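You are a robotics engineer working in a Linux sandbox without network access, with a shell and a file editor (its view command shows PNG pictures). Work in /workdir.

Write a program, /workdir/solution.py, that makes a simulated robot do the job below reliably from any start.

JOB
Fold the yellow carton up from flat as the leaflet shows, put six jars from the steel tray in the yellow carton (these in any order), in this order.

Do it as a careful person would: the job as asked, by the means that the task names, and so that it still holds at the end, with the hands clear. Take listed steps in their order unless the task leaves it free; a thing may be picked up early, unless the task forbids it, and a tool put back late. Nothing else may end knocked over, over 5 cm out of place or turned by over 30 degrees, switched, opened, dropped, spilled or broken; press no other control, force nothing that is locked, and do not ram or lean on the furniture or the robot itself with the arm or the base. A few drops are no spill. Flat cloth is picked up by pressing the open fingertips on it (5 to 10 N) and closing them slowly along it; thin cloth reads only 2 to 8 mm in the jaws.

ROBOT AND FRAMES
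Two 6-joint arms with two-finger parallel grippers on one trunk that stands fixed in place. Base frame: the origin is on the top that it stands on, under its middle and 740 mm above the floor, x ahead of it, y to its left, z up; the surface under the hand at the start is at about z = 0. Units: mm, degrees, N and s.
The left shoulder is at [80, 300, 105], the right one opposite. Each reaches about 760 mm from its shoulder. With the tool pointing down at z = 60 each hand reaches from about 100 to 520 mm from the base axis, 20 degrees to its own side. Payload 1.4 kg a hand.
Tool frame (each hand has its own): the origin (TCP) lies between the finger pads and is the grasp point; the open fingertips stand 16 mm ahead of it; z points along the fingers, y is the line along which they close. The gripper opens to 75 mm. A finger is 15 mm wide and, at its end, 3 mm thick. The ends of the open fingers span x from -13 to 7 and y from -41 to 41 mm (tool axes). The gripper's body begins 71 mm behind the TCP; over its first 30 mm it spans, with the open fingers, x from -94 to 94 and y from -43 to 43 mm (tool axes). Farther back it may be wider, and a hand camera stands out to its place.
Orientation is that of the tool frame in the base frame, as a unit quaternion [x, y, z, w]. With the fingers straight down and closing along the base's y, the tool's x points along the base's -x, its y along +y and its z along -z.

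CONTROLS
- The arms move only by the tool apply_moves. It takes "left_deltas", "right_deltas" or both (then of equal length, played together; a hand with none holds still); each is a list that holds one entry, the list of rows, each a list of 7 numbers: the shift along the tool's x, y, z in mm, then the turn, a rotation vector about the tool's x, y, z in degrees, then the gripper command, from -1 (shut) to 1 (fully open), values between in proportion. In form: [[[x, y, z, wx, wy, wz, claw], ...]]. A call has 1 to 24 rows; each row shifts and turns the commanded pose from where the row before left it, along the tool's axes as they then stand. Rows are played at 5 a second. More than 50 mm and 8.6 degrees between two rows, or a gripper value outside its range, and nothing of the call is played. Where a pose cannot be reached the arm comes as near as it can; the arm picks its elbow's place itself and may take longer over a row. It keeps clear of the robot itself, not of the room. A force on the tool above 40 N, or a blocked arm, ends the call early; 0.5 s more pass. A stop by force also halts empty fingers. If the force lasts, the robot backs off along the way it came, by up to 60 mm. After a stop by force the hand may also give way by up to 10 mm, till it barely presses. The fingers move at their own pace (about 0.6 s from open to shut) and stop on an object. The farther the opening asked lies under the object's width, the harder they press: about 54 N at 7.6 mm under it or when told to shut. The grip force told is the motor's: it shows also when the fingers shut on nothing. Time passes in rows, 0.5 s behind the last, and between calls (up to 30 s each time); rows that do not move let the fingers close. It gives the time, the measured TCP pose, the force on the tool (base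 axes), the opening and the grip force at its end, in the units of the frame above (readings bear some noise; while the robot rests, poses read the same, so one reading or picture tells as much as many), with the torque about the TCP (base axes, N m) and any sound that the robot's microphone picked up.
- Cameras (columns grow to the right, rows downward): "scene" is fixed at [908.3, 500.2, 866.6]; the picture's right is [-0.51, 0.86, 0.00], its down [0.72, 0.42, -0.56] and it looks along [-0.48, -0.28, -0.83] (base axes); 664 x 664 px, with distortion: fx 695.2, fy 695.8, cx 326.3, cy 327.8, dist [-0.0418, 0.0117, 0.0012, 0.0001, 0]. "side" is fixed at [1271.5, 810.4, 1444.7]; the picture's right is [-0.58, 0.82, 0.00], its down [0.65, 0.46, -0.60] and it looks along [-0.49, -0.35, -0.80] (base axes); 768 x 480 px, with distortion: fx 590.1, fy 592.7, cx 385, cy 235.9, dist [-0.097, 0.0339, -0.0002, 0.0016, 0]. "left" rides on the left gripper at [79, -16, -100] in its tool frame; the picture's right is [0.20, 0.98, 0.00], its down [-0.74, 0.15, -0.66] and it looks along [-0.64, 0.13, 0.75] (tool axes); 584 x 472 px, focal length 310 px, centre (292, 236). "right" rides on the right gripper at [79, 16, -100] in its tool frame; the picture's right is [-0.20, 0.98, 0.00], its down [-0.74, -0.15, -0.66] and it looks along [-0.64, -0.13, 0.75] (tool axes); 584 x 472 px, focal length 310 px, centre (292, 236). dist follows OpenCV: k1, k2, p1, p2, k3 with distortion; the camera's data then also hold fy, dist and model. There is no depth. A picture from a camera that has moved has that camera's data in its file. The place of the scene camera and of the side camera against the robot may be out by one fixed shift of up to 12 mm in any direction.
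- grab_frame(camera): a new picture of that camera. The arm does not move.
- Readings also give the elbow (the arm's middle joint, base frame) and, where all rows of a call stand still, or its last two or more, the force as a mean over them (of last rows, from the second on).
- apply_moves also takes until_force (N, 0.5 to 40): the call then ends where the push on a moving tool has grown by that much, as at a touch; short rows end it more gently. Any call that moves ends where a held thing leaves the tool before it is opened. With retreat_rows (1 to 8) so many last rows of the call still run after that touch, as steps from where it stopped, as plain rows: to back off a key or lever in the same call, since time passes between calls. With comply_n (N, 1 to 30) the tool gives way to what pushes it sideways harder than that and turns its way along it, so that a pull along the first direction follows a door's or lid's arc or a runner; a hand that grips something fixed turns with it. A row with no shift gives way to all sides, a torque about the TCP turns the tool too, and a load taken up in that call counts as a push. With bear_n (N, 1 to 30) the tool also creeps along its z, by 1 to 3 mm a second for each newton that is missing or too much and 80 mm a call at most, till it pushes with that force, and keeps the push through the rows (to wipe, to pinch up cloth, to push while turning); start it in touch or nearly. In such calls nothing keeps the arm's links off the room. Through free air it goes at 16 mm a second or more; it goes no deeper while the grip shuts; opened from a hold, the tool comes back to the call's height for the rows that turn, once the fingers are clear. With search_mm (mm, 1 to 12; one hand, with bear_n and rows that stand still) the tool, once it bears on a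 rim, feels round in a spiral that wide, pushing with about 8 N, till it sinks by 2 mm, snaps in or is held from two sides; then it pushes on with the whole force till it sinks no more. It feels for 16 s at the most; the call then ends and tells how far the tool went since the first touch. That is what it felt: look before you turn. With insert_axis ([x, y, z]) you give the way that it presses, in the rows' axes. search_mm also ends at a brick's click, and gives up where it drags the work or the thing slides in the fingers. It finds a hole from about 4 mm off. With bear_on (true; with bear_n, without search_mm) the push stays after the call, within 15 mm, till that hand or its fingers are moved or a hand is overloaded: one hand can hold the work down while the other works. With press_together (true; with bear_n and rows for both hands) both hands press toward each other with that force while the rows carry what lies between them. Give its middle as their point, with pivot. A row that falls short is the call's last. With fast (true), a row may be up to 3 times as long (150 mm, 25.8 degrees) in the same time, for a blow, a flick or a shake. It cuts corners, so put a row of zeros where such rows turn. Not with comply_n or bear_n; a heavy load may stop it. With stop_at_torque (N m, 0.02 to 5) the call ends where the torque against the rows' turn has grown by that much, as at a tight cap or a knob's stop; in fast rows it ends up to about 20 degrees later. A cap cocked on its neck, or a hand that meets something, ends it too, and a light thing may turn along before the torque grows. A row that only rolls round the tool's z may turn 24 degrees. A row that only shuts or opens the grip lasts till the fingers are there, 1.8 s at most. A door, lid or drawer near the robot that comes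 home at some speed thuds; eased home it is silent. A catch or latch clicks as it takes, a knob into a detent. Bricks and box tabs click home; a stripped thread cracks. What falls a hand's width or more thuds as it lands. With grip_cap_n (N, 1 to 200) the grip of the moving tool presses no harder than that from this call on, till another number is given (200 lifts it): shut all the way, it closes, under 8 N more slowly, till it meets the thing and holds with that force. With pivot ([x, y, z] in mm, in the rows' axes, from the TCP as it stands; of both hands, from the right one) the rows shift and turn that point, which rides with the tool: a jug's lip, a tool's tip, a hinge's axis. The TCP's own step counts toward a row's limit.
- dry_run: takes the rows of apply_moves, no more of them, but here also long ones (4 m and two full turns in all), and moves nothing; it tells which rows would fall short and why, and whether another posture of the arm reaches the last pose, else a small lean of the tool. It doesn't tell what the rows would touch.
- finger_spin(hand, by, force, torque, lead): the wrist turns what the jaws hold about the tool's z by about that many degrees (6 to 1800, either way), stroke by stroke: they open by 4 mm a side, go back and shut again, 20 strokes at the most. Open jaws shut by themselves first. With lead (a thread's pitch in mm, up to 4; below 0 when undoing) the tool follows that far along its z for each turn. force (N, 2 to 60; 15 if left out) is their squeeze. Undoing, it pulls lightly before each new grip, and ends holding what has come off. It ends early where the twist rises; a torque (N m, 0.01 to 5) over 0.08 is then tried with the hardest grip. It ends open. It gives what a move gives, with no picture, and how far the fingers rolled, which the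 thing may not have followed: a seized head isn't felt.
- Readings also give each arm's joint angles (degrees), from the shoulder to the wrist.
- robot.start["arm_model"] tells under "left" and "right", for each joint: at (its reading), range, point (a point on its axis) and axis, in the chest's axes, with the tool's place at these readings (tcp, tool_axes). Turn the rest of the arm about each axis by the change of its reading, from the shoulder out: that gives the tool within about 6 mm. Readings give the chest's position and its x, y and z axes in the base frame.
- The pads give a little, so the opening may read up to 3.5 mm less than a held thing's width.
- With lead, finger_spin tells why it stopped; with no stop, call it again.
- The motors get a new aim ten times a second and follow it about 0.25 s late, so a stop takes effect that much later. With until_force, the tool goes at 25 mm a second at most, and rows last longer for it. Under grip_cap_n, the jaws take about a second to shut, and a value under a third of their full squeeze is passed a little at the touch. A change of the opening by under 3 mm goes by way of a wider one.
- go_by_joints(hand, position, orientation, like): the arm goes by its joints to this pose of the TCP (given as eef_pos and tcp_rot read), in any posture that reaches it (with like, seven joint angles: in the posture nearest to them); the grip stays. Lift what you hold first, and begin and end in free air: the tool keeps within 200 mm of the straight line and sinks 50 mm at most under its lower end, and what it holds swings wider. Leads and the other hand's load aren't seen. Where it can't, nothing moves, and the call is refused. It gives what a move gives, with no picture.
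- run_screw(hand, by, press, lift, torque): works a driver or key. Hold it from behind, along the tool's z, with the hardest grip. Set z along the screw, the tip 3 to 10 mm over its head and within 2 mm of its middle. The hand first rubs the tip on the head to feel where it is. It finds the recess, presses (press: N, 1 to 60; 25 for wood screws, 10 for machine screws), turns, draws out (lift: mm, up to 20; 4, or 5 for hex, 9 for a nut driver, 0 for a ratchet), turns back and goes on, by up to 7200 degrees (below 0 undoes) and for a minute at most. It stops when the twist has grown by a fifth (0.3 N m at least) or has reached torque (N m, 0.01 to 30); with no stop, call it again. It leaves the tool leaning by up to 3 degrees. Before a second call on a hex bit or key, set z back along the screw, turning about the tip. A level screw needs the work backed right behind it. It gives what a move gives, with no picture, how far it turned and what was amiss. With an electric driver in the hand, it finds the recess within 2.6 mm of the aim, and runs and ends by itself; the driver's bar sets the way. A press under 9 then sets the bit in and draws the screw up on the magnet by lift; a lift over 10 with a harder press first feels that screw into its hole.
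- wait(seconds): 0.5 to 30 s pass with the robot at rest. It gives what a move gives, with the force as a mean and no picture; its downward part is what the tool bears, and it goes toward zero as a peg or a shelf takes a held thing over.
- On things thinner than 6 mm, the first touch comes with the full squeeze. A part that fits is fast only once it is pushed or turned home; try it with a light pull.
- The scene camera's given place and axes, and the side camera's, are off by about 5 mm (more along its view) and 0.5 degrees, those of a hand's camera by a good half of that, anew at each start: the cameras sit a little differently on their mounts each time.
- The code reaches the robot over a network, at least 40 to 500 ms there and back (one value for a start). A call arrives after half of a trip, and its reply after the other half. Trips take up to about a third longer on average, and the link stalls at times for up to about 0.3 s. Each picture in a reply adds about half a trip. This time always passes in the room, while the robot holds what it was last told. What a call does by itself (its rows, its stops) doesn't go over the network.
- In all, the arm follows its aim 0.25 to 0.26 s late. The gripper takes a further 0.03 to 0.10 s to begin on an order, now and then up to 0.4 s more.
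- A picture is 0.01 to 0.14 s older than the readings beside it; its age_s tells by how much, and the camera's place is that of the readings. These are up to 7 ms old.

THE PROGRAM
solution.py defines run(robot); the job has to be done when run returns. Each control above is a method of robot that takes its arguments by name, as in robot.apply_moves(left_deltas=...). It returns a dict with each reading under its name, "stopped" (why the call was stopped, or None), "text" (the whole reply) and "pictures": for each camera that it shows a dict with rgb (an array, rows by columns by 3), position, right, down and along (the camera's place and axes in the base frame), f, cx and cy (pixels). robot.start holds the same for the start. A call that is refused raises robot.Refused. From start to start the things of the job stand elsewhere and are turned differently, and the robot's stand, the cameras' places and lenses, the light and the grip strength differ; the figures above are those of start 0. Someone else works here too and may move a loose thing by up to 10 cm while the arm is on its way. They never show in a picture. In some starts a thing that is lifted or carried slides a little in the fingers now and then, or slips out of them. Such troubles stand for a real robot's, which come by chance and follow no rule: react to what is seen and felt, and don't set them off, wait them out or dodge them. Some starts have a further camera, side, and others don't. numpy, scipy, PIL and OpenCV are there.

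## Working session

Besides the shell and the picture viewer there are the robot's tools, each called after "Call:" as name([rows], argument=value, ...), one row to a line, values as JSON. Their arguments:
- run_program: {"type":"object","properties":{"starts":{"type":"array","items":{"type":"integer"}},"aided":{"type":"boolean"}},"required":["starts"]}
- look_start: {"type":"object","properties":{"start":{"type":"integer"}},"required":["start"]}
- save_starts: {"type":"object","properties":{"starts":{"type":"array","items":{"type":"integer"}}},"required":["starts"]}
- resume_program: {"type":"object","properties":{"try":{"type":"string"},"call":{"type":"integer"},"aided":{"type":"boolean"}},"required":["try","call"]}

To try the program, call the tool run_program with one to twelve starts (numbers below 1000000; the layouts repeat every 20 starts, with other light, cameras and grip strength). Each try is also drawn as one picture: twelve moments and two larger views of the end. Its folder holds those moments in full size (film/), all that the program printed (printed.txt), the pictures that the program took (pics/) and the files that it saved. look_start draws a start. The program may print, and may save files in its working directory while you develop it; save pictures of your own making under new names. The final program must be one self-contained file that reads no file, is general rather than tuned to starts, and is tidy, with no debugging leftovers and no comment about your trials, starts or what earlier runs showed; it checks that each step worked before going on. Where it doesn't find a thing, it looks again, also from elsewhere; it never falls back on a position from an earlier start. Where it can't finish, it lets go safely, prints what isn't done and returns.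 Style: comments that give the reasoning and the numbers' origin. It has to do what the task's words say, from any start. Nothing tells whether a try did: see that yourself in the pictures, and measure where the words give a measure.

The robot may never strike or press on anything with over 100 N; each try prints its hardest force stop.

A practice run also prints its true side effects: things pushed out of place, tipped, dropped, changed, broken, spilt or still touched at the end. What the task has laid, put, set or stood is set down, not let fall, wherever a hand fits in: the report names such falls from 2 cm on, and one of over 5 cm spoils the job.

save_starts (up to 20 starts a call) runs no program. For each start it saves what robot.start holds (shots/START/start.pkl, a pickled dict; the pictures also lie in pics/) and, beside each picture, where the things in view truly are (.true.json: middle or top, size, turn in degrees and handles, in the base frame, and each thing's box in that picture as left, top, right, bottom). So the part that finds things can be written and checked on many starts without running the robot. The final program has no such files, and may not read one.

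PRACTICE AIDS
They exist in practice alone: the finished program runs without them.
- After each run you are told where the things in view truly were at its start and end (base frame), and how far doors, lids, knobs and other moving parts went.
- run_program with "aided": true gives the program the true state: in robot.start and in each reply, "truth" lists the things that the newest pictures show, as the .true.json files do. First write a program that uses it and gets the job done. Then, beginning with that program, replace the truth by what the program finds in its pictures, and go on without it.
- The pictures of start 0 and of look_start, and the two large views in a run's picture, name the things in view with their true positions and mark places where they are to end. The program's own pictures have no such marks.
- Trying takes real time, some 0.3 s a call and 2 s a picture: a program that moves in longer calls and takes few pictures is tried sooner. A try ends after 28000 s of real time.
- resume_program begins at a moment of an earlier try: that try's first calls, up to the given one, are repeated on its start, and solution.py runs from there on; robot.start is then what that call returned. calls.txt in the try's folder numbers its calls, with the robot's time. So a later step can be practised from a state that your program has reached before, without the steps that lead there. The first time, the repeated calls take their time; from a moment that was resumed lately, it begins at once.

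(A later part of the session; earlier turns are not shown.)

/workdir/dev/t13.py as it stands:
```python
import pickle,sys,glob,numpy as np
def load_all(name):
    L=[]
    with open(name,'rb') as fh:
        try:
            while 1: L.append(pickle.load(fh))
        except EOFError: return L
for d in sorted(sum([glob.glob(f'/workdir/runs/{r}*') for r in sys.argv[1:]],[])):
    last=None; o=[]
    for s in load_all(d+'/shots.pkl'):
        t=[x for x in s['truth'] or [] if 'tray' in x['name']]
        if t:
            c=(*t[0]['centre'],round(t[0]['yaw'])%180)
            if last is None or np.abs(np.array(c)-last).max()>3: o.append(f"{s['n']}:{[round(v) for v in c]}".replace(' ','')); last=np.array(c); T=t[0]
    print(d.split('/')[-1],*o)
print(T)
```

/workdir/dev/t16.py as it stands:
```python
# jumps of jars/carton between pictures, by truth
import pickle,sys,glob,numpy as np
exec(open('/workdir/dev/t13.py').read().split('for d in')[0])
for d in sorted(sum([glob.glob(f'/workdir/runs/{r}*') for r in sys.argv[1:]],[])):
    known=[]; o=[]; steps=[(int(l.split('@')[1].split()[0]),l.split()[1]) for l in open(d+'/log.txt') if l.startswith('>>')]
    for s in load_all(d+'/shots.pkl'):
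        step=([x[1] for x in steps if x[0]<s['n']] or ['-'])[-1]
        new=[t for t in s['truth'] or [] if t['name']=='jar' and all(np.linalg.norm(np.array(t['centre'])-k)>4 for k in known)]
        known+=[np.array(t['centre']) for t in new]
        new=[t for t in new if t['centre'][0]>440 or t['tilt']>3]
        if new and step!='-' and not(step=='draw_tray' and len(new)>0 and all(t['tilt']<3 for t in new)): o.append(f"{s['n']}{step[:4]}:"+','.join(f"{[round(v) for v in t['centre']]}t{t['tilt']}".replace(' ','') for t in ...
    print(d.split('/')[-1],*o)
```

Call:
run_program(starts=[82,66,51,50,87,41,43,44,48,49], aided=true)

```text
start 82: the program ran to its end; ended at 538 s after 247 calls; force stops 0; side effects: none; picture: runs/034_start82/film.png
truly, at the start (base frame, mm): yellow carton middle [304.0, 216.0, 2.0], turned -174.0 degrees; jar middle [624.0, 223.0, 54.0], turned 174.0 degrees; yellow carton inside top [305.0, 213.0, 3.0], turned -174.0 degrees; jar middle [710.0, 135.0, 54.0], turned -161.0 degrees; jar middle [710.0, 223.0, 54.0], turned -169.0 degrees; jar middle [624.0, 135.0, 54.0], turned -177.0 degrees; jar middle [710.0, 47.0, 54.0], turned 166.0 degrees; jar middle [624.0, 47.0, 54.0], turned -172.0 degrees; yellow carton left front ear middle [461.0, 349.0, 2.0], turned to 0.0 degrees (shut 90.0, open 0.0); yellow carton left outer wall middle [461.0, 232.0, 2.0], turned to 0.0 degrees (shut 90.0, open 0.0); yellow carton left wall top middle [491.0, 235.0, 2.0], turned to 0.0 degrees (shut 90.0, open 0.0); yellow carton front wall middle [292.0, 334.0, 2.0], turned to 0.0 degrees (shut 90.0, open 0.0); yellow carton left inner wall middle [520.0, 238.0, 2.0], turned to 0.0 degrees (shut 90.0, open 0.0);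 leaflet middle [311.0, -99.0, 133.0], turned 173.0 degrees; yellow carton left back ear middle [484.0, 117.0, 2.0], turned to 0.0 degrees (shut 90.0, open 0.0); yellow carton back wall middle [316.0, 99.0, 2.0], turned to 0.0 degrees (shut 90.0, open 0.0)
truly, at the end (base frame, mm): yellow carton middle [343.0, 220.0, 2.0], turned 75.0 degrees; jar middle [294.0, 233.0, 53.0], turned 160.0 degrees; yellow carton inside top [339.0, 221.0, 3.0], turned 75.0 degrees; jar middle [316.0, 309.0, 53.0], turned -163.0 degrees; jar middle [279.0, 158.0, 53.0], turned 176.0 degrees; jar middle [376.0, 213.0, 53.0], turned -173.0 degrees; jar middle [355.0, 141.0, 53.0], turned -145.0 degrees; jar middle [391.0, 291.0, 53.0], turned 133.0 degrees; leaflet middle [311.0, -99.0, 133.0], turned 173.0 degrees; yellow carton back wall middle [253.0, 243.0, 28.0], turned to 86.0 degrees (shut 90.0, open 0.0); yellow carton right back ear middle [325.0, 356.0, 30.0], turned to 89.7 degrees (shut 90.0, open 0.0); yellow carton right wall top middle [375.0, 343.0, 55.0], turned to 80.9 degrees (shut 90.0, open 0.0); yellow carton right inner wall middle [374.0, 340.0, 29.0], turned to 98.2 degrees (shut 90.0, open 0.0); yellow carton right outer wall middle [376.0, 347.0, 28.0], turned to 89.5 degrees (shut 90.0, open 0.0); yellow carton right front ear middle [425.0, 330.0, 30.0], turned to 89.7 degrees (shut 90.0, open 0.0); yellow carton left back ear middle [261.0, 109.0, 30.0], turned to 89.7 degrees (shut 90.0, open 0.0)
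truly, parts that move: yellow carton left front ear turns from 90 (shut) to 0 (open) degrees: 0 at the start, -4 to 155.6 on the way, 89.7 at the end; yellow carton left outer wall turns from 90 (shut) to 0 (open) degrees: 0 at the start, 0 to 93.1 on the way, 89.5 at the end; yellow carton left wall top turns from 90 (shut) to 0 (open) degrees: 0 at the start, -0.3 to 93.3 on the way, 80.3 at the end; yellow carton front wall turns from 90 (shut) to 0 (open) degrees: 0 at the start, 0 to 137.5 on the way, 86 at the end; yellow carton left inner wall turns from 90 (shut) to 0 (open) degrees: 0 at the start, 0 to 110.9 on the way, 98.8 at the end; yellow carton left back ear turns from 90 (shut) to 0 (open) degrees: 0 at the start, -4.3 to 153.9 on the way, 89.7 at the end; yellow carton back wall turns from 90 (shut) to 0 (open) degrees: 0 at the start, -0.1 to 137.7 on the way, 86 at the end; yellow carton right outer wall turns from 90 (shut) to 0 (open) degrees: 0 at the start, 0 to 92.8 on the way, 89.5 at the end

start 66: the program ran to its end; ended at 645 s after 265 calls; force stops 0; side effects: none; picture: runs/034_start66/film.png
truly, at the start (base frame, mm): yellow carton middle [347.0, 211.0, 2.0], turned -159.0 degrees; jar middle [810.0, 113.0, 54.0], turned -14.0 degrees; yellow carton inside top [348.0, 207.0, 3.0], turned -159.0 degrees; jar middle [835.0, 287.0, 54.0], turned 0.0 degrees; jar middle [750.0, 299.0, 54.0], turned -22.0 degrees; jar middle [822.0, 200.0, 54.0], turned -5.0 degrees; jar middle [737.0, 212.0, 54.0], turned 11.0 degrees; jar middle [724.0, 125.0, 54.0], turned 3.0 degrees; yellow carton front wall middle [304.0, 321.0, 2.0], turned to 0.0 degrees (shut 90.0, open 0.0); yellow carton left outer wall middle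 [493.0, 268.0, 2.0], turned to 0.0 degrees (shut 90.0, open 0.0); yellow carton left front ear middle [462.0, 381.0, 2.0], turned to 0.0 degrees (shut 90.0, open 0.0); yellow carton left wall top middle [521.0, 279.0, 2.0], turned to 0.0 degrees (shut 90.0, open 0.0); yellow carton left inner wall middle [549.0, 289.0, 2.0], turned to 0.0 degrees (shut 90.0, open 0.0); yellow carton back wall middle [389.0, 101.0, 2.0], turned to 0.0 degrees (shut 90.0, open 0.0); leaflet middle [499.0, -109.0, 133.0], turned 173.0 degrees; yellow carton left back ear middle [546.0, 163.0, 2.0], turned to 0.0 degrees (shut 90.0, open 0.0)
truly, at the end (base frame, mm): yellow carton middle [345.0, 227.0, 2.0], turned 91.0 degrees; jar middle [291.0, 305.0, 53.0], turned -15.0 degrees; yellow carton inside top [341.0, 226.0, 3.0], turned 91.0 degrees; jar middle [293.0, 229.0, 53.0], turned 10.0 degrees; jar middle [294.0, 153.0, 53.0], turned -4.0 degrees; jar middle [376.0, 306.0, 53.0], turned -27.0 degrees; jar middle [379.0, 154.0, 53.0], turned 19.0 degrees; jar middle [381.0, 233.0, 53.0], turned -38.0 degrees; yellow carton right back ear middle [291.0, 354.0, 30.0], turned to 89.7 degrees (shut 90.0, open 0.0); leaflet middle [499.0, -109.0, 133.0], turned 173.0 degrees; yellow carton back wall middle [251.0, 225.0, 28.0], turned to 86.0 degrees (shut 90.0, open 0.0); yellow carton right wall top middle [343.0, 354.0, 55.0], turned to 80.0 degrees (shut 90.0, open 0.0); yellow carton right outer wall middle [343.0, 358.0, 28.0], turned to 89.5 degrees (shut 90.0, open 0.0); yellow carton right inner wall middle [343.0, 350.0, 30.0], turned to 99.1 degrees (shut 90.0, open 0.0); yellow carton right front ear middle [395.0, 355.0, 30.0], turned to 89.7 degrees (shut 90.0, open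 0.0); yellow carton left back ear middle [295.0, 98.0, 30.0], turned to 89.7 degrees (shut 90.0, open 0.0)
truly, parts that move: yellow carton front wall turns from 90 (shut) to 0 (open) degrees: 0 at the start, 0 to 135.9 on the way, 86 at the end; yellow carton left outer wall turns from 90 (shut) to 0 (open) degrees: 0 at the start, 0 to 93.3 on the way, 89.5 at the end; yellow carton left front ear turns from 90 (shut) to 0 (open) degrees: 0 at the start, -1.9 to 148.6 on the way, 89.7 at the end; yellow carton left wall top turns from 90 (shut) to 0 (open) degrees: 0 at the start, -0.3 to 93.2 on the way, 81.3 at the end; yellow carton left inner wall turns from 90 (shut) to 0 (open) degrees: 0 at the start, 0 to 108.4 on the way, 97.9 at the end; yellow carton back wall turns from 90 (shut) to 0 (open) degrees: 0 at the start, -0.1 to 136 on the way, 86 at the end; yellow carton left back ear turns from 90 (shut) to 0 (open) degrees: 0 at the start, -1.1 to 151.7 on the way, 89.7 at the end; yellow carton right outer wall turns from 90 (shut) to 0 (open) degrees: 0 at the start, 0 to 90.9 on the way, 89.5 at the end

start 51: the program ran to its end; ended at 658 s after 268 calls; force stops 0; side effects: none; picture: runs/034_start51/film.png
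truly, at the start (base frame, mm): yellow carton middle [290.0, 155.0, 2.0], turned -172.0 degrees; jar middle [609.0, 82.0, 54.0], turned -99.0 degrees; yellow carton inside top [290.0, 151.0, 3.0], turned -172.0 degrees; jar middle [697.0, 77.0, 54.0], turned -90.0 degrees; jar middle [789.0, 158.0, 54.0], turned -107.0 degrees; jar middle [784.0, 72.0, 54.0], turned -85.0 degrees; jar middle [613.0, 168.0, 54.0], turned -82.0 degrees; jar middle [701.0, 163.0, 54.0], turned -74.0 degrees; yellow carton left front ear middle [440.0, 295.0, 2.0], turned to 0.0 degrees (shut 90.0, open 0.0); yellow carton left outer wall middle [445.0, 178.0, 2.0], turned to 0.0 degrees (shut 90.0, open 0.0); yellow carton front wall middle [273.0, 272.0, 2.0], turned to 0.0 degrees (shut 90.0, open 0.0); yellow carton left wall top middle [475.0, 182.0, 2.0], turned to 0.0 degrees (shut 90.0, open 0.0); yellow carton left inner wall middle [504.0, 186.0, 2.0], turned to 0.0 degrees (shut 90.0, open 0.0); leaflet middle [360.0, -102.0, 133.0], turned 180.0 degrees; yellow carton left back ear middle [474.0, 64.0, 2.0], turned to 0.0 degrees (shut 90.0, open 0.0); yellow carton back wall middle [307.0, 38.0, 2.0], turned to 0.0 degrees (shut 90.0, open 0.0)
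truly, at the end (base frame, mm): yellow carton middle [322.0, 210.0, 2.0], turned 76.0 degrees; jar middle [281.0, 222.0, 53.0], turned -133.0 degrees; yellow carton inside top [319.0, 211.0, 3.0], turned 76.0 degrees; jar middle [301.0, 300.0, 53.0], turned -99.0 degrees; jar middle [255.0, 152.0, 53.0], turned -123.0 degrees; jar middle [359.0, 202.0, 53.0], turned -99.0 degrees; jar middle [377.0, 282.0, 53.0], turned -160.0 degrees; jar middle [337.0, 128.0, 53.0], turned -75.0 degrees; leaflet middle [360.0, -103.0, 133.0], turned 180.0 degrees; yellow carton right back ear middle [304.0, 346.0, 29.0], turned to 89.7 degrees (shut 90.0, open 0.0); yellow carton back wall middle [232.0, 232.0, 28.0], turned to 86.7 degrees (shut 90.0, open 0.0); yellow carton right wall top middle [354.0, 333.0, 55.0], turned to 80.4 degrees (shut 90.0, open 0.0); yellow carton right inner wall middle [353.0, 330.0, 30.0], turned to 98.7 degrees (shut 90.0, open 0.0); yellow carton right outer wall middle [355.0, 337.0, 28.0], turned to 89.5 degrees (shut 90.0, open 0.0); yellow carton right front ear middle [404.0, 321.0, 30.0], turned to 89.7 degrees (shut 90.0, open 0.0); yellow carton left back ear middle [241.0, 98.0, 29.0], turned to 89.7 degrees (shut 90.0, open 0.0)
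truly, parts that move: yellow carton left front ear turns from 90 (shut) to 0 (open) degrees: 0 at the start, -6.7 to 151.3 on the way, 89.7 at the end; yellow carton left outer wall turns from 90 (shut) to 0 (open) degrees: 0 at the start, -0.1 to 92.6 on the way, 89.5 at the end; yellow carton front wall turns from 90 (shut) to 0 (open) degrees: 0 at the start, 0 to 139.5 on the way, 86.1 at the end; yellow carton left wall top turns from 90 (shut) to 0 (open) degrees: 0 at the start, -0.3 to 94 on the way, 80 at the end; yellow carton left inner wall turns from 90 (shut) to 0 (open) degrees: 0 at the start, 0 to 112.7 on the way, 99.1 at the end; yellow carton left back ear turns from 90 (shut) to 0 (open) degrees: 0 at the start, -0.7 to 153.1 on the way, 89.7 at the end; yellow carton back wall turns from 90 (shut) to 0 (open) degrees: 0 at the start, -0.1 to 141.9 on the way, 86.7 at the end; yellow carton right outer wall turns from 90 (shut) to 0 (open) degrees: 0 at the start, 0 to 91.2 on the way, 89.5 at the end

start 50: the program ran to its end; ended at 577 s after 243 calls; force stops 0; side effects: none; picture: runs/034_start50/film.png
truly, at the start (base frame, mm): yellow carton middle [358.0, 188.0, 2.0], turned -177.0 degrees; jar middle [760.0, 158.0, 54.0], turned -175.0 degrees; yellow carton inside top [358.0, 184.0, 3.0], turned -177.0 degrees; jar middle [697.0, 263.0, 54.0], turned 160.0 degrees; jar middle [676.0, 178.0, 54.0], turned 169.0 degrees; jar middle [781.0, 243.0, 54.0], turned 177.0 degrees; jar middle [656.0, 92.0, 54.0], turned 174.0 degrees; jar middle [739.0, 72.0, 54.0], turned 152.0 degrees; yellow carton front wall middle [352.0, 306.0, 2.0], turned to 0.0 degrees (shut 90.0, open 0.0); yellow carton left front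 ear middle [521.0, 313.0, 2.0], turned to 0.0 degrees (shut 90.0, open 0.0); yellow carton left outer wall middle [515.0, 196.0, 2.0], turned to 0.0 degrees (shut 90.0, open 0.0); yellow carton left wall top middle [545.0, 197.0, 2.0], turned to 0.0 degrees (shut 90.0, open 0.0); leaflet middle [329.0, -86.0, 133.0], turned -178.0 degrees; yellow carton left inner wall middle [574.0, 199.0, 2.0], turned to 0.0 degrees (shut 90.0, open 0.0); yellow carton right front ear middle [183.0, 296.0, 2.0], turned to 0.0 degrees (shut 90.0, open 0.0); yellow carton back wall middle [364.0, 70.0, 2.0], turned to 0.0 degrees (shut 90.0, open 0.0)
truly, at the end (base frame, mm): yellow carton middle [368.0, 217.0, 2.0], turned 90.0 degrees; jar middle [318.0, 296.0, 53.0], turned 168.0 degrees; jar middle [320.0, 219.0, 53.0], turned -180.0 degrees; jar middle [322.0, 142.0, 53.0], turned 137.0 degrees; jar middle [399.0, 295.0, 53.0], turned 164.0 degrees; jar middle [396.0, 219.0, 53.0], turned -170.0 degrees; jar middle [399.0, 142.0, 53.0], turned -177.0 degrees; leaflet middle [329.0, -86.0, 133.0], turned -178.0 degrees; yellow carton right back ear middle [317.0, 345.0, 30.0], turned to 89.7 degrees (shut 90.0, open 0.0); yellow carton back wall middle [275.0, 217.0, 28.0], turned to 86.0 degrees (shut 90.0, open 0.0); yellow carton right wall top middle [368.0, 345.0, 55.0], turned to 81.5 degrees (shut 90.0, open 0.0); yellow carton right outer wall middle [368.0, 348.0, 28.0], turned to 89.5 degrees (shut 90.0, open 0.0); yellow carton right inner wall middle [368.0, 341.0, 29.0], turned to 97.6 degrees (shut 90.0, open 0.0); yellow carton right front ear middle [420.0, 345.0, 30.0], turned to 89.7 degrees (shut 90.0, open 0.0); yellow carton left back ear middle [316.0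, 89.0, 30.0], turned to 89.7 degrees (shut 90.0, open 0.0); yellow carton left wall top middle [368.0, 89.0, 55.0], turned to 80.2 degrees (shut 90.0, open 0.0)
truly, parts that move: yellow carton front wall turns from 90 (shut) to 0 (open) degrees: 0 at the start, 0 to 139.5 on the way, 86 at the end; yellow carton left front ear turns from 90 (shut) to 0 (open) degrees: 0 at the start, -6.9 to 142.7 on the way, 89.7 at the end; yellow carton left outer wall turns from 90 (shut) to 0 (open) degrees: 0 at the start, 0 to 93.6 on the way, 89.5 at the end; yellow carton left wall top turns from 90 (shut) to 0 (open) degrees: 0 at the start, -0.2 to 97.6 on the way, 80.2 at the end; yellow carton left inner wall turns from 90 (shut) to 0 (open) degrees: 0 at the start, 0 to 108.3 on the way, 98.9 at the end; yellow carton right front ear turns from 90 (shut) to 0 (open) degrees: 0 at the start, -6.9 to 156.3 on the way, 89.7 at the end; yellow carton back wall turns from 90 (shut) to 0 (open) degrees: 0 at the start, -0.1 to 138.6 on the way, 86 at the end; yellow carton right outer wall turns from 90 (shut) to 0 (open) degrees: 0 at the start, 0 to 90.5 on the way, 89.5 at the end

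start 87: the program ran to its end; ended at 581 s after 265 calls; force stops 0; side effects: none; picture: runs/034_start87/film.png
truly, at the start (base frame, mm): yellow carton middle [376.0, 190.0, 2.0], turned -176.0 degrees; jar middle [696.0, 234.0, 54.0], turned -19.0 degrees; yellow carton inside top [376.0, 186.0, 3.0], turned -176.0 degrees; jar middle [774.0, 138.0, 54.0], turned -2.0 degrees; jar middle [766.0, 50.0, 54.0], turned -11.0 degrees; jar middle [782.0, 226.0, 54.0], turned 3.0 degrees; jar middle [680.0, 58.0, 54.0], turned 6.0 degrees; jar middle [688.0, 146.0, 54.0], turned 14.0 degrees; yellow carton front wall middle [368.0, 308.0, 2.0], turned to 0.0 degrees (shut 90.0, open 0.0); yellow carton left front ear middle [537.0, 318.0, 2.0], turned to 0.0 degrees (shut 90.0, open 0.0); yellow carton left outer wall middle [533.0, 201.0, 2.0], turned to 0.0 degrees (shut 90.0, open 0.0); leaflet middle [333.0, -115.0, 133.0], turned 176.0 degrees; yellow carton left wall top middle [563.0, 203.0, 2.0], turned to 0.0 degrees (shut 90.0, open 0.0); yellow carton right front ear middle [199.0, 295.0, 2.0], turned to 0.0 degrees (shut 90.0, open 0.0); yellow carton right outer wall middle [219.0, 179.0, 2.0], turned to 0.0 degrees (shut 90.0, open 0.0); yellow carton left inner wall middle [592.0, 205.0, 2.0], turned to 0.0 degrees (shut 90.0, open 0.0)
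truly, at the end (base frame, mm): yellow carton middle [310.0, 177.0, 2.0], turned 81.0 degrees; jar middle [266.0, 184.0, 53.0], turned -2.0 degrees; yellow carton inside top [306.0, 178.0, 3.0], turned 81.0 degrees; jar middle [271.0, 260.0, 53.0], turned -26.0 degrees; jar middle [249.0, 113.0, 53.0], turned -16.0 degrees; jar middle [356.0, 248.0, 53.0], turned -38.0 degrees; jar middle [346.0, 170.0, 53.0], turned 4.0 degrees; jar middle [333.0, 99.0, 53.0], turned 7.0 degrees; leaflet middle [333.0, -115.0, 133.0], turned 176.0 degrees; yellow carton right back ear middle [278.0, 311.0, 30.0], turned to 89.7 degrees (shut 90.0, open 0.0); yellow carton right wall top middle [329.0, 304.0, 55.0], turned to 80.5 degrees (shut 90.0, open 0.0); yellow carton back wall middle [217.0, 192.0, 28.0], turned to 86.0 degrees (shut 90.0, open 0.0); yellow carton right outer wall middle [330.0, 307.0, 28.0], turned to 89.5 degrees (shut 90.0, open 0.0); yellow carton right inner wall middle [328.0, 300.0, 30.0], turned to 98.6 degrees (shut 90.0, open 0.0); yellow carton right front ear middle [380.0, 296.0, 30.0], turned to 89.7 degrees (shut 90.0, open 0.0); yellow carton left front ear middle [341.0, 43.0, 30.0], turned to 89.7 degrees (shut 90.0, open 0.0)
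truly, parts that move: yellow carton front wall turns from 90 (shut) to 0 (open) degrees: 0 at the start, 0 to 141.5 on the way, 86 at the end; yellow carton left front ear turns from 90 (shut) to 0 (open) degrees: 0 at the start, -0.7 to 146.2 on the way, 89.7 at the end; yellow carton left outer wall turns from 90 (shut) to 0 (open) degrees: 0 at the start, -0.4 to 93.2 on the way, 89.5 at the end; yellow carton left wall top turns from 90 (shut) to 0 (open) degrees: 0 at the start, -0.2 to 98.2 on the way, 80 at the end; yellow carton right front ear turns from 90 (shut) to 0 (open) degrees: 0 at the start, -11.2 to 155.6 on the way, 89.7 at the end; yellow carton right outer wall turns from 90 (shut) to 0 (open) degrees: 0 at the start, 0 to 92 on the way, 89.5 at the end; yellow carton left inner wall turns from 90 (shut) to 0 (open) degrees: 0 at the start, 0 to 112.3 on the way, 99.1 at the end; yellow carton back wall turns from 90 (shut) to 0 (open) degrees: 0 at the start, -0.1 to 141.1 on the way, 86 at the end

start 41: the program ran to its end; ended at 640 s after 259 calls; force stops 0; side effects: none; picture: runs/034_start41/film.png
truly, at the start (base frame, mm): yellow carton middle [283.0, 186.0, 2.0], turned -179.0 degrees; jar middle [696.0, 50.0, 54.0], turned 110.0 degrees; yellow carton inside top [283.0, 182.0, 3.0], turned -179.0 degrees; jar middle [606.0, 134.0, 54.0], turned 99.0 degrees; jar middle [782.0, 138.0, 54.0], turned 85.0 degrees; jar middle [608.0, 48.0, 54.0], turned 77.0 degrees; jar middle [694.0, 136.0, 54.0], turned 94.0 degrees; jar middle [784.0, 52.0, 54.0], turned 102.0 degrees; yellow carton left front ear middle [449.0, 307.0, 2.0], turned to 0.0 degrees (shut 90.0, open 0.0); yellow carton left outer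 wall middle [440.0, 190.0, 2.0], turned to 0.0 degrees (shut 90.0, open 0.0); yellow carton front wall middle [280.0, 304.0, 2.0], turned to 0.0 degrees (shut 90.0, open 0.0); yellow carton left wall top middle [470.0, 191.0, 2.0], turned to 0.0 degrees (shut 90.0, open 0.0); yellow carton left inner wall middle [499.0, 192.0, 2.0], turned to 0.0 degrees (shut 90.0, open 0.0); leaflet middle [380.0, -115.0, 133.0], turned 180.0 degrees; yellow carton left back ear middle [455.0, 74.0, 2.0], turned to 0.0 degrees (shut 90.0, open 0.0); yellow carton back wall middle [286.0, 68.0, 2.0], turned to 0.0 degrees (shut 90.0, open 0.0)
truly, at the end (base frame, mm): yellow carton middle [315.0, 209.0, 2.0], turned 75.0 degrees; jar middle [274.0, 219.0, 53.0], turned 59.0 degrees; jar middle [252.0, 147.0, 53.0], turned 51.0 degrees; jar middle [282.0, 297.0, 53.0], turned 103.0 degrees; jar middle [347.0, 201.0, 53.0], turned 68.0 degrees; jar middle [364.0, 278.0, 53.0], turned 50.0 degrees; jar middle [325.0, 129.0, 53.0], turned 80.0 degrees; leaflet middle [378.0, -123.0, 133.0], turned 178.0 degrees; yellow carton back wall middle [225.0, 233.0, 28.0], turned to 86.1 degrees (shut 90.0, open 0.0); yellow carton right back ear middle [298.0, 346.0, 30.0], turned to 89.7 degrees (shut 90.0, open 0.0); yellow carton right wall top middle [348.0, 333.0, 55.0], turned to 80.5 degrees (shut 90.0, open 0.0); yellow carton right inner wall middle [347.0, 329.0, 30.0], turned to 98.6 degrees (shut 90.0, open 0.0); yellow carton right outer wall middle [349.0, 336.0, 28.0], turned to 89.5 degrees (shut 90.0, open 0.0); yellow carton right front ear middle [398.0, 319.0, 30.0], turned to 89.7 degrees (shut 90.0, open 0.0); yellow carton left back ear middle [233.0, 99.0, 30.0],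 turned to 89.7 degrees (shut 90.0, open 0.0); yellow carton left wall top middle [283.0, 86.0, 55.0], turned to 80.0 degrees (shut 90.0, open 0.0)
truly, parts that move: yellow carton left front ear turns from 90 (shut) to 0 (open) degrees: 0 at the start, -2 to 155 on the way, 89.7 at the end; yellow carton left outer wall turns from 90 (shut) to 0 (open) degrees: 0 at the start, 0 to 94.5 on the way, 89.5 at the end; yellow carton front wall turns from 90 (shut) to 0 (open) degrees: 0 at the start, 0 to 135.9 on the way, 86 at the end; yellow carton left wall top turns from 90 (shut) to 0 (open) degrees: 0 at the start, 0 to 97.4 on the way, 80 at the end; yellow carton left inner wall turns from 90 (shut) to 0 (open) degrees: 0 at the start, 0 to 108.2 on the way, 99.1 at the end; yellow carton left back ear turns from 90 (shut) to 0 (open) degrees: 0 at the start, -1.2 to 149.7 on the way, 89.7 at the end; yellow carton back wall turns from 90 (shut) to 0 (open) degrees: 0 at the start, -0.1 to 136.2 on the way, 86.1 at the end; yellow carton right outer wall turns from 90 (shut) to 0 (open) degrees: 0 at the start, 0 to 91.8 on the way, 89.5 at the end

start 43: the program ran to its end; ended at 1033 s after 445 calls; force stops 0; side effects: none; picture: runs/034_start43/film.png
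truly, at the start (base frame, mm): yellow carton middle [315.0, 213.0, 2.0], turned -161.0 degrees; jar middle [757.0, 192.0, 54.0], turned 8.0 degrees; yellow carton inside top [316.0, 210.0, 3.0], turned -161.0 degrees; jar middle [664.0, 272.0, 54.0], turned -9.0 degrees; jar middle [750.0, 279.0, 54.0], turned 13.0 degrees; jar middle [765.0, 104.0, 54.0], turned -1.0 degrees; jar middle [672.0, 184.0, 54.0], turned 24.0 degrees; jar middle [680.0, 96.0, 54.0], turned 16.0 degrees; yellow carton left outer wall middle [464.0, 264.0, 2.0], turned to 0.0 degrees (shut 90.0, open 0.0); yellow carton left front ear middle [438.0, 378.0, 2.0], turned to 0.0 degrees (shut 90.0, open 0.0); yellow carton left wall top middle [493.0, 273.0, 2.0], turned to 0.0 degrees (shut 90.0, open 0.0); yellow carton left inner wall middle [520.0, 282.0, 2.0], turned to 0.0 degrees (shut 90.0, open 0.0); yellow carton front wall middle [277.0, 325.0, 2.0], turned to 0.0 degrees (shut 90.0, open 0.0); leaflet middle [394.0, -113.0, 133.0], turned 173.0 degrees; yellow carton left back ear middle [512.0, 157.0, 2.0], turned to 0.0 degrees (shut 90.0, open 0.0); yellow carton back wall middle [353.0, 101.0, 2.0], turned to 0.0 degrees (shut 90.0, open 0.0)
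truly, at the end (base frame, mm): yellow carton middle [347.0, 221.0, 2.0], turned 83.0 degrees; jar middle [309.0, 304.0, 53.0], turned -6.0 degrees; yellow carton inside top [343.0, 221.0, 3.0], turned 83.0 degrees; jar middle [667.0, 244.0, 30.0], turned -74.0 degrees; jar middle [302.0, 227.0, 53.0], turned 30.0 degrees; jar middle [334.0, 128.0, 53.0], turned -29.0 degrees; jar middle [767.0, 192.0, 54.0], turned 0.0 degrees; jar middle [747.0, 106.0, 54.0], turned -7.0 degrees; yellow carton back wall middle [254.0, 231.0, 28.0], turned to 86.1 degrees (shut 90.0, open 0.0); leaflet middle [394.0, -113.0, 133.0], turned 173.0 degrees; yellow carton right back ear middle [310.0, 353.0, 30.0], turned to 89.7 degrees (shut 90.0, open 0.0); yellow carton right wall top middle [362.0, 347.0, 55.0], turned to 80.7 degrees (shut 90.0, open 0.0); yellow carton right inner wall middle [361.0, 344.0, 30.0], turned to 98.4 degrees (shut 90.0, open 0.0); yellow carton right outer wall middle [362.0, 351.0, 28.0], turned to 89.5 degrees (shut 90.0, open 0.0); yellow carton left back ear middle [281.0, 100.0, 30.0], turned to 89.7 degrees (shut 90.0, open 0.0); yellow carton left wall top middle [333.0, 94.0, 55.0], turned to 80.0 degrees (shut 90.0, open 0.0)
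truly, parts that move: yellow carton left outer wall turns from 90 (shut) to 0 (open) degrees: 0 at the start, 0 to 92.1 on the way, 89.5 at the end; yellow carton left front ear turns from 90 (shut) to 0 (open) degrees: 0 at the start, -5.7 to 153.5 on the way, 89.7 at the end; yellow carton left wall top turns from 90 (shut) to 0 (open) degrees: 0 at the start, -0.1 to 93.5 on the way, 80 at the end; yellow carton left inner wall turns from 90 (shut) to 0 (open) degrees: 0 at the start, 0 to 112.8 on the way, 99.1 at the end; yellow carton front wall turns from 90 (shut) to 0 (open) degrees: 0 at the start, 0 to 138.6 on the way, 86.1 at the end; yellow carton left back ear turns from 90 (shut) to 0 (open) degrees: 0 at the start, -0.9 to 155.5 on the way, 89.7 at the end; yellow carton back wall turns from 90 (shut) to 0 (open) degrees: 0 at the start, -0.1 to 138.6 on the way, 86.1 at the end; yellow carton right outer wall turns from 90 (shut) to 0 (open) degrees: 0 at the start, 0 to 91.3 on the way, 89.5 at the end

start 44: the program ran to its end; ended at 545 s after 242 calls; force stops 0; side effects: none; picture: runs/034_start44/film.png
truly, at the start (base frame, mm): yellow carton middle [285.0, 172.0, 2.0], turned -171.0 degrees; jar middle [694.0, 274.0, 54.0], turned -164.0 degrees; yellow carton inside top [286.0, 168.0, 3.0], turned -171.0 degrees; jar middle [702.0, 186.0, 54.0], turned -156.0 degrees; jar middle [616.0, 179.0, 54.0], turned -172.0 degrees; jar middle [710.0, 99.0, 54.0], turned 171.0 degrees; jar middle [624.0, 91.0, 54.0], turned -167.0 degrees; jar middle [608.0, 267.0, 54.0], turned 179.0 degrees; yellow carton left front ear middle [433.0, 315.0, 2.0], turned to 0.0 degrees (shut 90.0, open 0.0); yellow carton left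 outer wall middle [441.0, 198.0, 2.0], turned to 0.0 degrees (shut 90.0, open 0.0); yellow carton left wall top middle [470.0, 203.0, 2.0], turned to 0.0 degrees (shut 90.0, open 0.0); yellow carton left inner wall middle [499.0, 208.0, 2.0], turned to 0.0 degrees (shut 90.0, open 0.0); yellow carton front wall middle [266.0, 289.0, 2.0], turned to 0.0 degrees (shut 90.0, open 0.0); leaflet middle [351.0, -98.0, 133.0], turned 177.0 degrees; yellow carton left back ear middle [471.0, 85.0, 2.0], turned to 0.0 degrees (shut 90.0, open 0.0); yellow carton back wall middle [305.0, 55.0, 2.0], turned to 0.0 degrees (shut 90.0, open 0.0)
truly, at the end (base frame, mm): yellow carton middle [345.0, 210.0, 2.0], turned 75.0 degrees; jar middle [301.0, 220.0, 53.0], turned 160.0 degrees; yellow carton inside top [341.0, 211.0, 3.0], turned 75.0 degrees; jar middle [324.0, 297.0, 53.0], turned -173.0 degrees; jar middle [277.0, 145.0, 53.0], turned 165.0 degrees; jar middle [387.0, 196.0, 53.0], turned 157.0 degrees; jar middle [404.0, 273.0, 53.0], turned -153.0 degrees; jar middle [359.0, 128.0, 53.0], turned -156.0 degrees; steel tray middle [666.0, 182.0, 7.0], turned -171.0 degrees; yellow carton front wall middle [435.0, 185.0, 28.0], turned to 86.0 degrees (shut 90.0, open 0.0); leaflet middle [351.0, -98.0, 133.0], turned 177.0 degrees; yellow carton left front ear middle [362.0, 73.0, 30.0], turned to 89.7 degrees (shut 90.0, open 0.0); yellow carton left wall top middle [312.0, 86.0, 55.0], turned to 79.3 degrees (shut 90.0, open 0.0); yellow carton right front ear middle [429.0, 319.0, 30.0], turned to 89.7 degrees (shut 90.0, open 0.0); yellow carton left inner wall middle [313.0, 90.0, 30.0], turned to 99.8 degrees (shut 90.0, open 0.0); yellow carton left outer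 wall middle [311.0, 83.0, 28.0], turned to 89.6 degrees (shut 90.0, open 0.0)
truly, parts that move: yellow carton left front ear turns from 90 (shut) to 0 (open) degrees: 0 at the start, -2.5 to 152.4 on the way, 89.7 at the end; yellow carton left outer wall turns from 90 (shut) to 0 (open) degrees: 0 at the start, 0 to 93.1 on the way, 89.6 at the end; yellow carton left wall top turns from 90 (shut) to 0 (open) degrees: 0 at the start, -0.2 to 95.6 on the way, 79.3 at the end; yellow carton left inner wall turns from 90 (shut) to 0 (open) degrees: 0 at the start, 0 to 111.9 on the way, 99.8 at the end; yellow carton front wall turns from 90 (shut) to 0 (open) degrees: 0 at the start, 0 to 136.4 on the way, 86 at the end; yellow carton left back ear turns from 90 (shut) to 0 (open) degrees: 0 at the start, -1.6 to 150.7 on the way, 89.7 at the end; yellow carton back wall turns from 90 (shut) to 0 (open) degrees: 0 at the start, -0.1 to 135.7 on the way, 86 at the end; yellow carton right outer wall turns from 90 (shut) to 0 (open) degrees: 0 at the start, -0.1 to 91.9 on the way, 89.5 at the end

start 48: the program ran to its end; ended at 633 s after 248 calls; force stops 0; side effects: none; picture: runs/034_start48/film.png
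truly, at the start (base frame, mm): yellow carton middle [293.0, 197.0, 2.0], turned 179.0 degrees; jar middle [710.0, 294.0, 54.0], turned 161.0 degrees; yellow carton inside top [293.0, 193.0, 3.0], turned 179.0 degrees; jar middle [794.0, 275.0, 54.0], turned 178.0 degrees; jar middle [755.0, 104.0, 54.0], turned 153.0 degrees; jar middle [691.0, 208.0, 54.0], turned 170.0 degrees; jar middle [775.0, 189.0, 54.0], turned -174.0 degrees; jar middle [671.0, 123.0, 54.0], turned 175.0 degrees; yellow carton left front ear middle [464.0, 311.0, 2.0], turned to 0.0 degrees (shut 90.0, open 0.0); yellow carton front wall middle [295.0, 315.0, 2.0], turned to 0.0 degrees (shut 90.0, open 0.0); yellow carton left outer wall middle [450.0, 194.0, 2.0], turned to 0.0 degrees (shut 90.0, open 0.0); yellow carton left wall top middle [480.0, 194.0, 2.0], turned to 0.0 degrees (shut 90.0, open 0.0); leaflet middle [362.0, -116.0, 133.0], turned -178.0 degrees; yellow carton left inner wall middle [510.0, 193.0, 2.0], turned to 0.0 degrees (shut 90.0, open 0.0); yellow carton left back ear middle [460.0, 77.0, 2.0], turned to 0.0 degrees (shut 90.0, open 0.0); yellow carton back wall middle [291.0, 79.0, 2.0], turned to 0.0 degrees (shut 90.0, open 0.0)
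truly, at the end (base frame, mm): yellow carton middle [341.0, 219.0, 2.0], turned 89.0 degrees; jar middle [292.0, 297.0, 53.0], turned -174.0 degrees; yellow carton inside top [337.0, 219.0, 3.0], turned 89.0 degrees; jar middle [290.0, 225.0, 53.0], turned 141.0 degrees; jar middle [295.0, 143.0, 53.0], turned 169.0 degrees; jar middle [380.0, 295.0, 53.0], turned 167.0 degrees; jar middle [375.0, 218.0, 53.0], turned -168.0 degrees; jar middle [378.0, 141.0, 53.0], turned -175.0 degrees; leaflet middle [362.0, -116.0, 133.0], turned -178.0 degrees; yellow carton right back ear middle [291.0, 348.0, 30.0], turned to 89.7 degrees (shut 90.0, open 0.0); yellow carton back wall middle [248.0, 220.0, 28.0], turned to 86.0 degrees (shut 90.0, open 0.0); yellow carton right wall top middle [343.0, 347.0, 55.0], turned to 80.1 degrees (shut 90.0, open 0.0); yellow carton right outer wall middle [343.0, 350.0, 28.0], turned to 89.5 degrees (shut 90.0, open 0.0); yellow carton right inner wall middle [343.0, 343.0, 30.0], turned to 99.0 degrees (shut 90.0, open 0.0); yellow carton right front ear middle [395.0, 346.0, 30.0], turned to 89.7 degrees (shut 90.0, open 0.0); yellow carton left back ear middle [288.0, 92.0, 30.0], turned to 89.7 degrees (shut 90.0, open 0.0)
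truly, parts that move: yellow carton left front ear turns from 90 (shut) to 0 (open) degrees: 0 at the start, -3.9 to 147.3 on the way, 89.7 at the end; yellow carton front wall turns from 90 (shut) to 0 (open) degrees: 0 at the start, 0 to 137.4 on the way, 86 at the end; yellow carton left outer wall turns from 90 (shut) to 0 (open) degrees: 0 at the start, 0 to 94.2 on the way, 89.5 at the end; yellow carton left wall top turns from 90 (shut) to 0 (open) degrees: 0 at the start, -0.2 to 90.3 on the way, 81.4 at the end; yellow carton left inner wall turns from 90 (shut) to 0 (open) degrees: 0 at the start, 0 to 108 on the way, 97.7 at the end; yellow carton left back ear turns from 90 (shut) to 0 (open) degrees: 0 at the start, -1.5 to 148.2 on the way, 89.7 at the end; yellow carton back wall turns from 90 (shut) to 0 (open) degrees: 0 at the start, -0.1 to 137 on the way, 86 at the end; yellow carton right outer wall turns from 90 (shut) to 0 (open) degrees: 0 at the start, -0.1 to 91.3 on the way, 89.5 at the end

start 49: the program ran to its end; ended at 914 s after 393 calls; force stops 1, the hardest at 40 N; side effects: none; picture: runs/034_start49/film.png
truly, at the start (base frame, mm): yellow carton middle [331.0, 206.0, 2.0], turned -172.0 degrees; jar middle [766.0, 54.0, 54.0], turned 7.0 degrees; yellow carton inside top [332.0, 202.0, 3.0], turned -172.0 degrees; jar middle [680.0, 49.0, 54.0], turned 23.0 degrees; jar middle [761.0, 142.0, 54.0], turned 12.0 degrees; jar middle [686.0, -39.0, 54.0], turned 15.0 degrees; jar middle [675.0, 137.0, 54.0], turned -10.0 degrees; jar middle [772.0, -34.0, 54.0], turned -2.0 degrees; yellow carton front wall middle [315.0, 323.0, 2.0], turned to 0.0 degrees (shut 90.0, open 0.0); yellow carton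 left front ear middle [482.0, 345.0, 2.0], turned to 0.0 degrees (shut 90.0, open 0.0); yellow carton left outer wall middle [487.0, 228.0, 2.0], turned to 0.0 degrees (shut 90.0, open 0.0); yellow carton left wall top middle [517.0, 232.0, 2.0], turned to 0.0 degrees (shut 90.0, open 0.0); yellow carton left inner wall middle [546.0, 236.0, 2.0], turned to 0.0 degrees (shut 90.0, open 0.0); leaflet middle [323.0, -94.0, 133.0], turned -173.0 degrees; yellow carton back wall middle [348.0, 89.0, 2.0], turned to 0.0 degrees (shut 90.0, open 0.0); yellow carton left back ear middle [515.0, 114.0, 2.0], turned to 0.0 degrees (shut 90.0, open 0.0)
truly, at the end (base frame, mm): yellow carton middle [310.0, 210.0, 2.0], turned 75.0 degrees; jar middle [260.0, 224.0, 53.0], turned -34.0 degrees; yellow carton inside top [306.0, 211.0, 3.0], turned 75.0 degrees; jar middle [285.0, 297.0, 53.0], turned 38.0 degrees; jar middle [242.0, 151.0, 53.0], turned -19.0 degrees; jar middle [359.0, 279.0, 53.0], turned -43.0 degrees; jar middle [317.0, 127.0, 53.0], turned 11.0 degrees; jar middle [762.0, 159.0, 54.0], turned 14.0 degrees; leaflet middle [323.0, -94.0, 133.0], turned -173.0 degrees; yellow carton back wall middle [219.0, 234.0, 28.0], turned to 86.1 degrees (shut 90.0, open 0.0); yellow carton right wall top middle [343.0, 333.0, 55.0], turned to 79.9 degrees (shut 90.0, open 0.0); yellow carton right inner wall middle [342.0, 329.0, 30.0], turned to 99.2 degrees (shut 90.0, open 0.0); yellow carton right outer wall middle [344.0, 336.0, 28.0], turned to 89.5 degrees (shut 90.0, open 0.0); yellow carton right front ear middle [393.0, 319.0, 30.0], turned to 89.7 degrees (shut 90.0, open 0.0); yellow carton left back ear middle [226.0, 100.0, 30.0], turned to 89.7 degrees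 (shut 90.0, open 0.0); yellow carton left wall top middle [276.0, 86.0, 55.0], turned to 79.9 degrees (shut 90.0, open 0.0)
truly, parts that move: yellow carton front wall turns from 90 (shut) to 0 (open) degrees: 0 at the start, 0 to 135.4 on the way, 86 at the end; yellow carton left front ear turns from 90 (shut) to 0 (open) degrees: 0 at the start, -1.3 to 154 on the way, 89.7 at the end; yellow carton left outer wall turns from 90 (shut) to 0 (open) degrees: 0 at the start, 0 to 94.5 on the way, 89.5 at the end; yellow carton left wall top turns from 90 (shut) to 0 (open) degrees: 0 at the start, 0 to 95.4 on the way, 79.9 at the end; yellow carton left inner wall turns from 90 (shut) to 0 (open) degrees: 0 at the start, 0 to 112.7 on the way, 99.2 at the end; yellow carton back wall turns from 90 (shut) to 0 (open) degrees: 0 at the start, -0.1 to 134.7 on the way, 86.1 at the end; yellow carton left back ear turns from 90 (shut) to 0 (open) degrees: 0 at the start, -0.7 to 155.1 on the way, 89.7 at the end; yellow carton right outer wall turns from 90 (shut) to 0 (open) degrees: 0 at the start, 0 to 92.2 on the way, 89.5 at the end
```

```bash
cd /workdir && ./S 034 | sed 's/.*FOLDED//; s/the /_/g; s/(a jar is out of reach)/(OOR)/g' | cut -c1-420; python3 dev/t16.py 034 2>&1 | tail -12 | cut -c1-250
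```

```text
 C163 T170 j176 j185 j194 j203 j214 j225 R234 R243 R249 DONE real 1357 cpu 95
 C172 T179 j187 j196~ j212 j230 j239!(unseen) j251!(unseen) j263!(unseen) j275!(unseen) j287!(unseen) j299!(unseen) j311!(unseen) j323!(unseen) j335!(unseen) j347!(unseen) j359!(unseen) j371!(unseen) j383!(unseen) j395!(unseen) j407!(unseen) R419 R430 FAIL [('pack', 1702), ('until', 1310)] Trouble('not all six jars are in _carton') real 2009 cpu 149
 C164 T171 j178 j187!(unseen) j198 j207 j218 j227 R236 DONE real 1229 cpu 83
 T170 j177 j186 j195 j204 j213 j222 R231 R240 DONE real 1332 cpu 86
 C167 T174 j189 j207 j225 j243 j261 R372# R383 ck', 1702), ('until', 1310)] Trouble('not all six jars are in _carton (a jar is not to be seen)') real 1790 cpu 125
 T173 j180 j189 j198 j207 j216 j225 R234 DONE real 1307 cpu 82
 C182 T189 j195 j204 j213 j222 j231 j242 R251 R260 DONE real 1367 cpu 94
 T166 j173 j182 j191 j200 j209 j218 j229 R240 R248 R256 DONE real 1390 cpu 94
 C169 T176 j182 j191 j200 j209 j218 j227 R238 DONE real 1201 cpu 87
 T193 j200 j209!(unseen) j220 j229 j238 j247 R256 DONE real 1313 cpu 88
034_start41
034_start43 203move:[580,224,30]t90,[675,167,54]t0 236move:[573,213,30]t90,[304,144,114]t20 426retu:[693,241,30]t90,[786,177,54]t0,[755,94,54]t0 441retu:[667,244,30]t90,[767,192,54]t0,[747,106,54]t0
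034_start44
034_start48
034_start49 383retu:[716,157,54]t0 390retu:[762,159,54]t0
034_start50
034_start51
034_start66 224move:[575,224,117]t2 227move:[574,225,54]t0
034_start82
034_start87
```

```bash
cd /workdir && ./F 43 196 240 200 | sed -E 's/ jars .*\[\(/ [(/; s/ jars .*//' | grep -v " go " | cut -c1-190 | head -50; grep "^20[23] " runs/034_start43/log.txt | sed 's/.*i.[0-9]* //' | cut -c1-300
```

```text
 196 see [333,221,-97] sh1.00 j6 moved[-1,0,0] 0.4s err[2,-1,0]
 tray [598,164,92] packed 1
>> move_jar [581,149] @196 cpu75
 plan room 6 tilt 60 slot [291,226,87] top 160 4.3s
197 482s move_jar [524,167,145] e[2,1,2] f[0,0,1] g74.6 [347,221,-97]
199 483s move_jar [550,160,102] e[-1,3,-4] f[-2,1,2] g74.6 [347,221,-97]
200 486s move_jar [583,149,92] e[1,3,0] f[-1,0,0] g50.5 [347,221,-97]
201 488s move_jar [458,183,179] e[167,-43,15] f[0,0,2] g0.0 [347,221,-97] STOP 9 the held thing left the tool
202 490s withdraw [458,183,179] e[0,0,0] f[1,0,1] g30.2 [347,221,-97]
 203 see [333,221,-97] sh1.00 j5 moved[0,0,0] 0.4s err[2,-1,0] e++:-6 [([580.0, 224.0, 30.0], 90)]
 205 see [333,221,-97] sh1.00 j5 moved[0,0,0] 0.4s err[2,-1,0] [([580.0, 224.0, 30.0], 90)]
 207 see [333,221,-97] sh1.00 j5 moved[0,0,0] 0.4s err[2,-1,0] [([580.0, 224.0, 30.0], 90)]
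 tray [598,164,92] packed 1
 208 see [333,221,-97] sh1.00 j5 moved[0,0,0] 0.5s err[2,-1,0] [([580.0, 224.0, 30.0], 90)]
 210 see [333,221,-97] sh1.00 j5 moved[0,0,0] 0.4s err[2,-1,0] [([580.0, 224.0, 30.0], 90)]
 212 see [333,221,-97] sh1.00 j5 moved[0,0,0] 0.5s err[2,-1,0] [([580.0, 224.0, 30.0], 90)]
 tray [598,164,92] packed 1
>> move_jar [557,76] @212 cpu83
 plan room 10 tilt 30 slot [291,226,87] top 160 0.2s
213 511s move_jar [523,92,164] e[-2,2,-4] f[-5,3,-4] g74.7 [347,221,-97]
215 512s move_jar [540,84,117] e[-2,1,-1] f[10,-3,3] g74.7 [347,221,-97]
216 515s move_jar [558,78,91] e[-1,3,2] f[8,-3,2] g50.3 [347,221,-97]
217 518s move_jar [286,227,158] e[-5,1,-3] f[1,-3,2] g50.2 [347,221,-97]
 218 see [333,221,-97] sh1.00 j5 moved[0,0,0] 0.4s err[2,-1,0] [([580.0, 224.0, 30.0], 90)]
219 521s set_down [286,227,87] e[-2,-1,7] f[-5,-1,1] g50.2 [347,221,-97]
220 523s set_down [258,229,157] e[-2,-1,-3] f[0,0,-2] g66.3 [347,221,-97]
 221 see [333,221,-97] sh1.00 j5 moved[0,0,0] 0.4s err[2,-1,0] [([580.0, 224.0, 30.0], 90)]
 223 see [333,221,-97] sh1.00 j5 moved[0,0,0] 0.4s err[2,-1,0] [([580.0, 224.0, 30.0], 90)]
 225 see [333,221,-97] sh1.00 j5 moved[0,0,0] 0.4s err[2,-1,0] [([580.0, 224.0, 30.0], 90)]
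 tray [598,164,92] packed 2
 226 see [332,221,-97] sh1.00 j5 moved[0,0,0] 0.4s err[2,-1,0] [([580.0, 224.0, 30.0], 90)]
 228 see [333,221,-97] sh1.00 j5 moved[0,0,0] 0.4s err[2,-1,0] [([580.0, 224.0, 30.0], 90)]
 230 see [333,221,-97] sh1.00 j5 moved[0,0,0] 0.4s err[2,-1,0] [([580.0, 224.0, 30.0], 90)]
 tray [598,164,92] packed 2
>> move_jar [637,253] @230 cpu87
 plan room 10 tilt 35 slot [281,149,87] top 160 0.2s
231 544s move_jar [595,258,162] e[-2,2,-3] f[-4,1,-1] g75.0 [347,221,-97]
233 545s move_jar [612,257,118] e[-5,2,1] f[2,0,1] g75.0 [347,221,-97]
234 548s move_jar [640,253,87] e[-3,2,-1] f[-4,0,1] g49.7 [347,221,-97]
235 552s move_jar [276,152,157] e[-5,3,-2] f[3,-1,1] g50.8 [347,221,-97]
 236 see [332,221,-97] sh0.95 j5 moved[0,0,0] 0.5s err[2,-1,0] e++:-5 [([573.0, 213.0, 30.0], 90), ([304.0, 144.0, 11
237 554s set_down [284,146,98] e[5,-6,21] f[0,2,12] g50.8 [347,221,-97]
238 557s set_down [259,169,165] e[-2,1,-4] f[-1,-1,-1] g65.8 [347,221,-97]
 239 see [333,221,-97] sh0.99 j6 moved[0,0,0] 0.4s err[2,-1,0] [([573.0, 213.0, 30.0], 90)]
 tray [598,164,92] packed 3
>> move_jar [639,243] @239 cpu88
 plan room 10 tilt 40 slot [384,293,87] top 208 0.5s
240 561s move_jar [599,273,155] e[-4,3,-7] f[-9,0,-4] g74.7 [347,221,-97]
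 TROUBLE lid unseen
202 490s withdraw [458,183,179] e[0,0,0] f[1,0,1] g30.2 | [347,221,-97] w+86 e++90 e-+90 o+90 t+80 i+99
```

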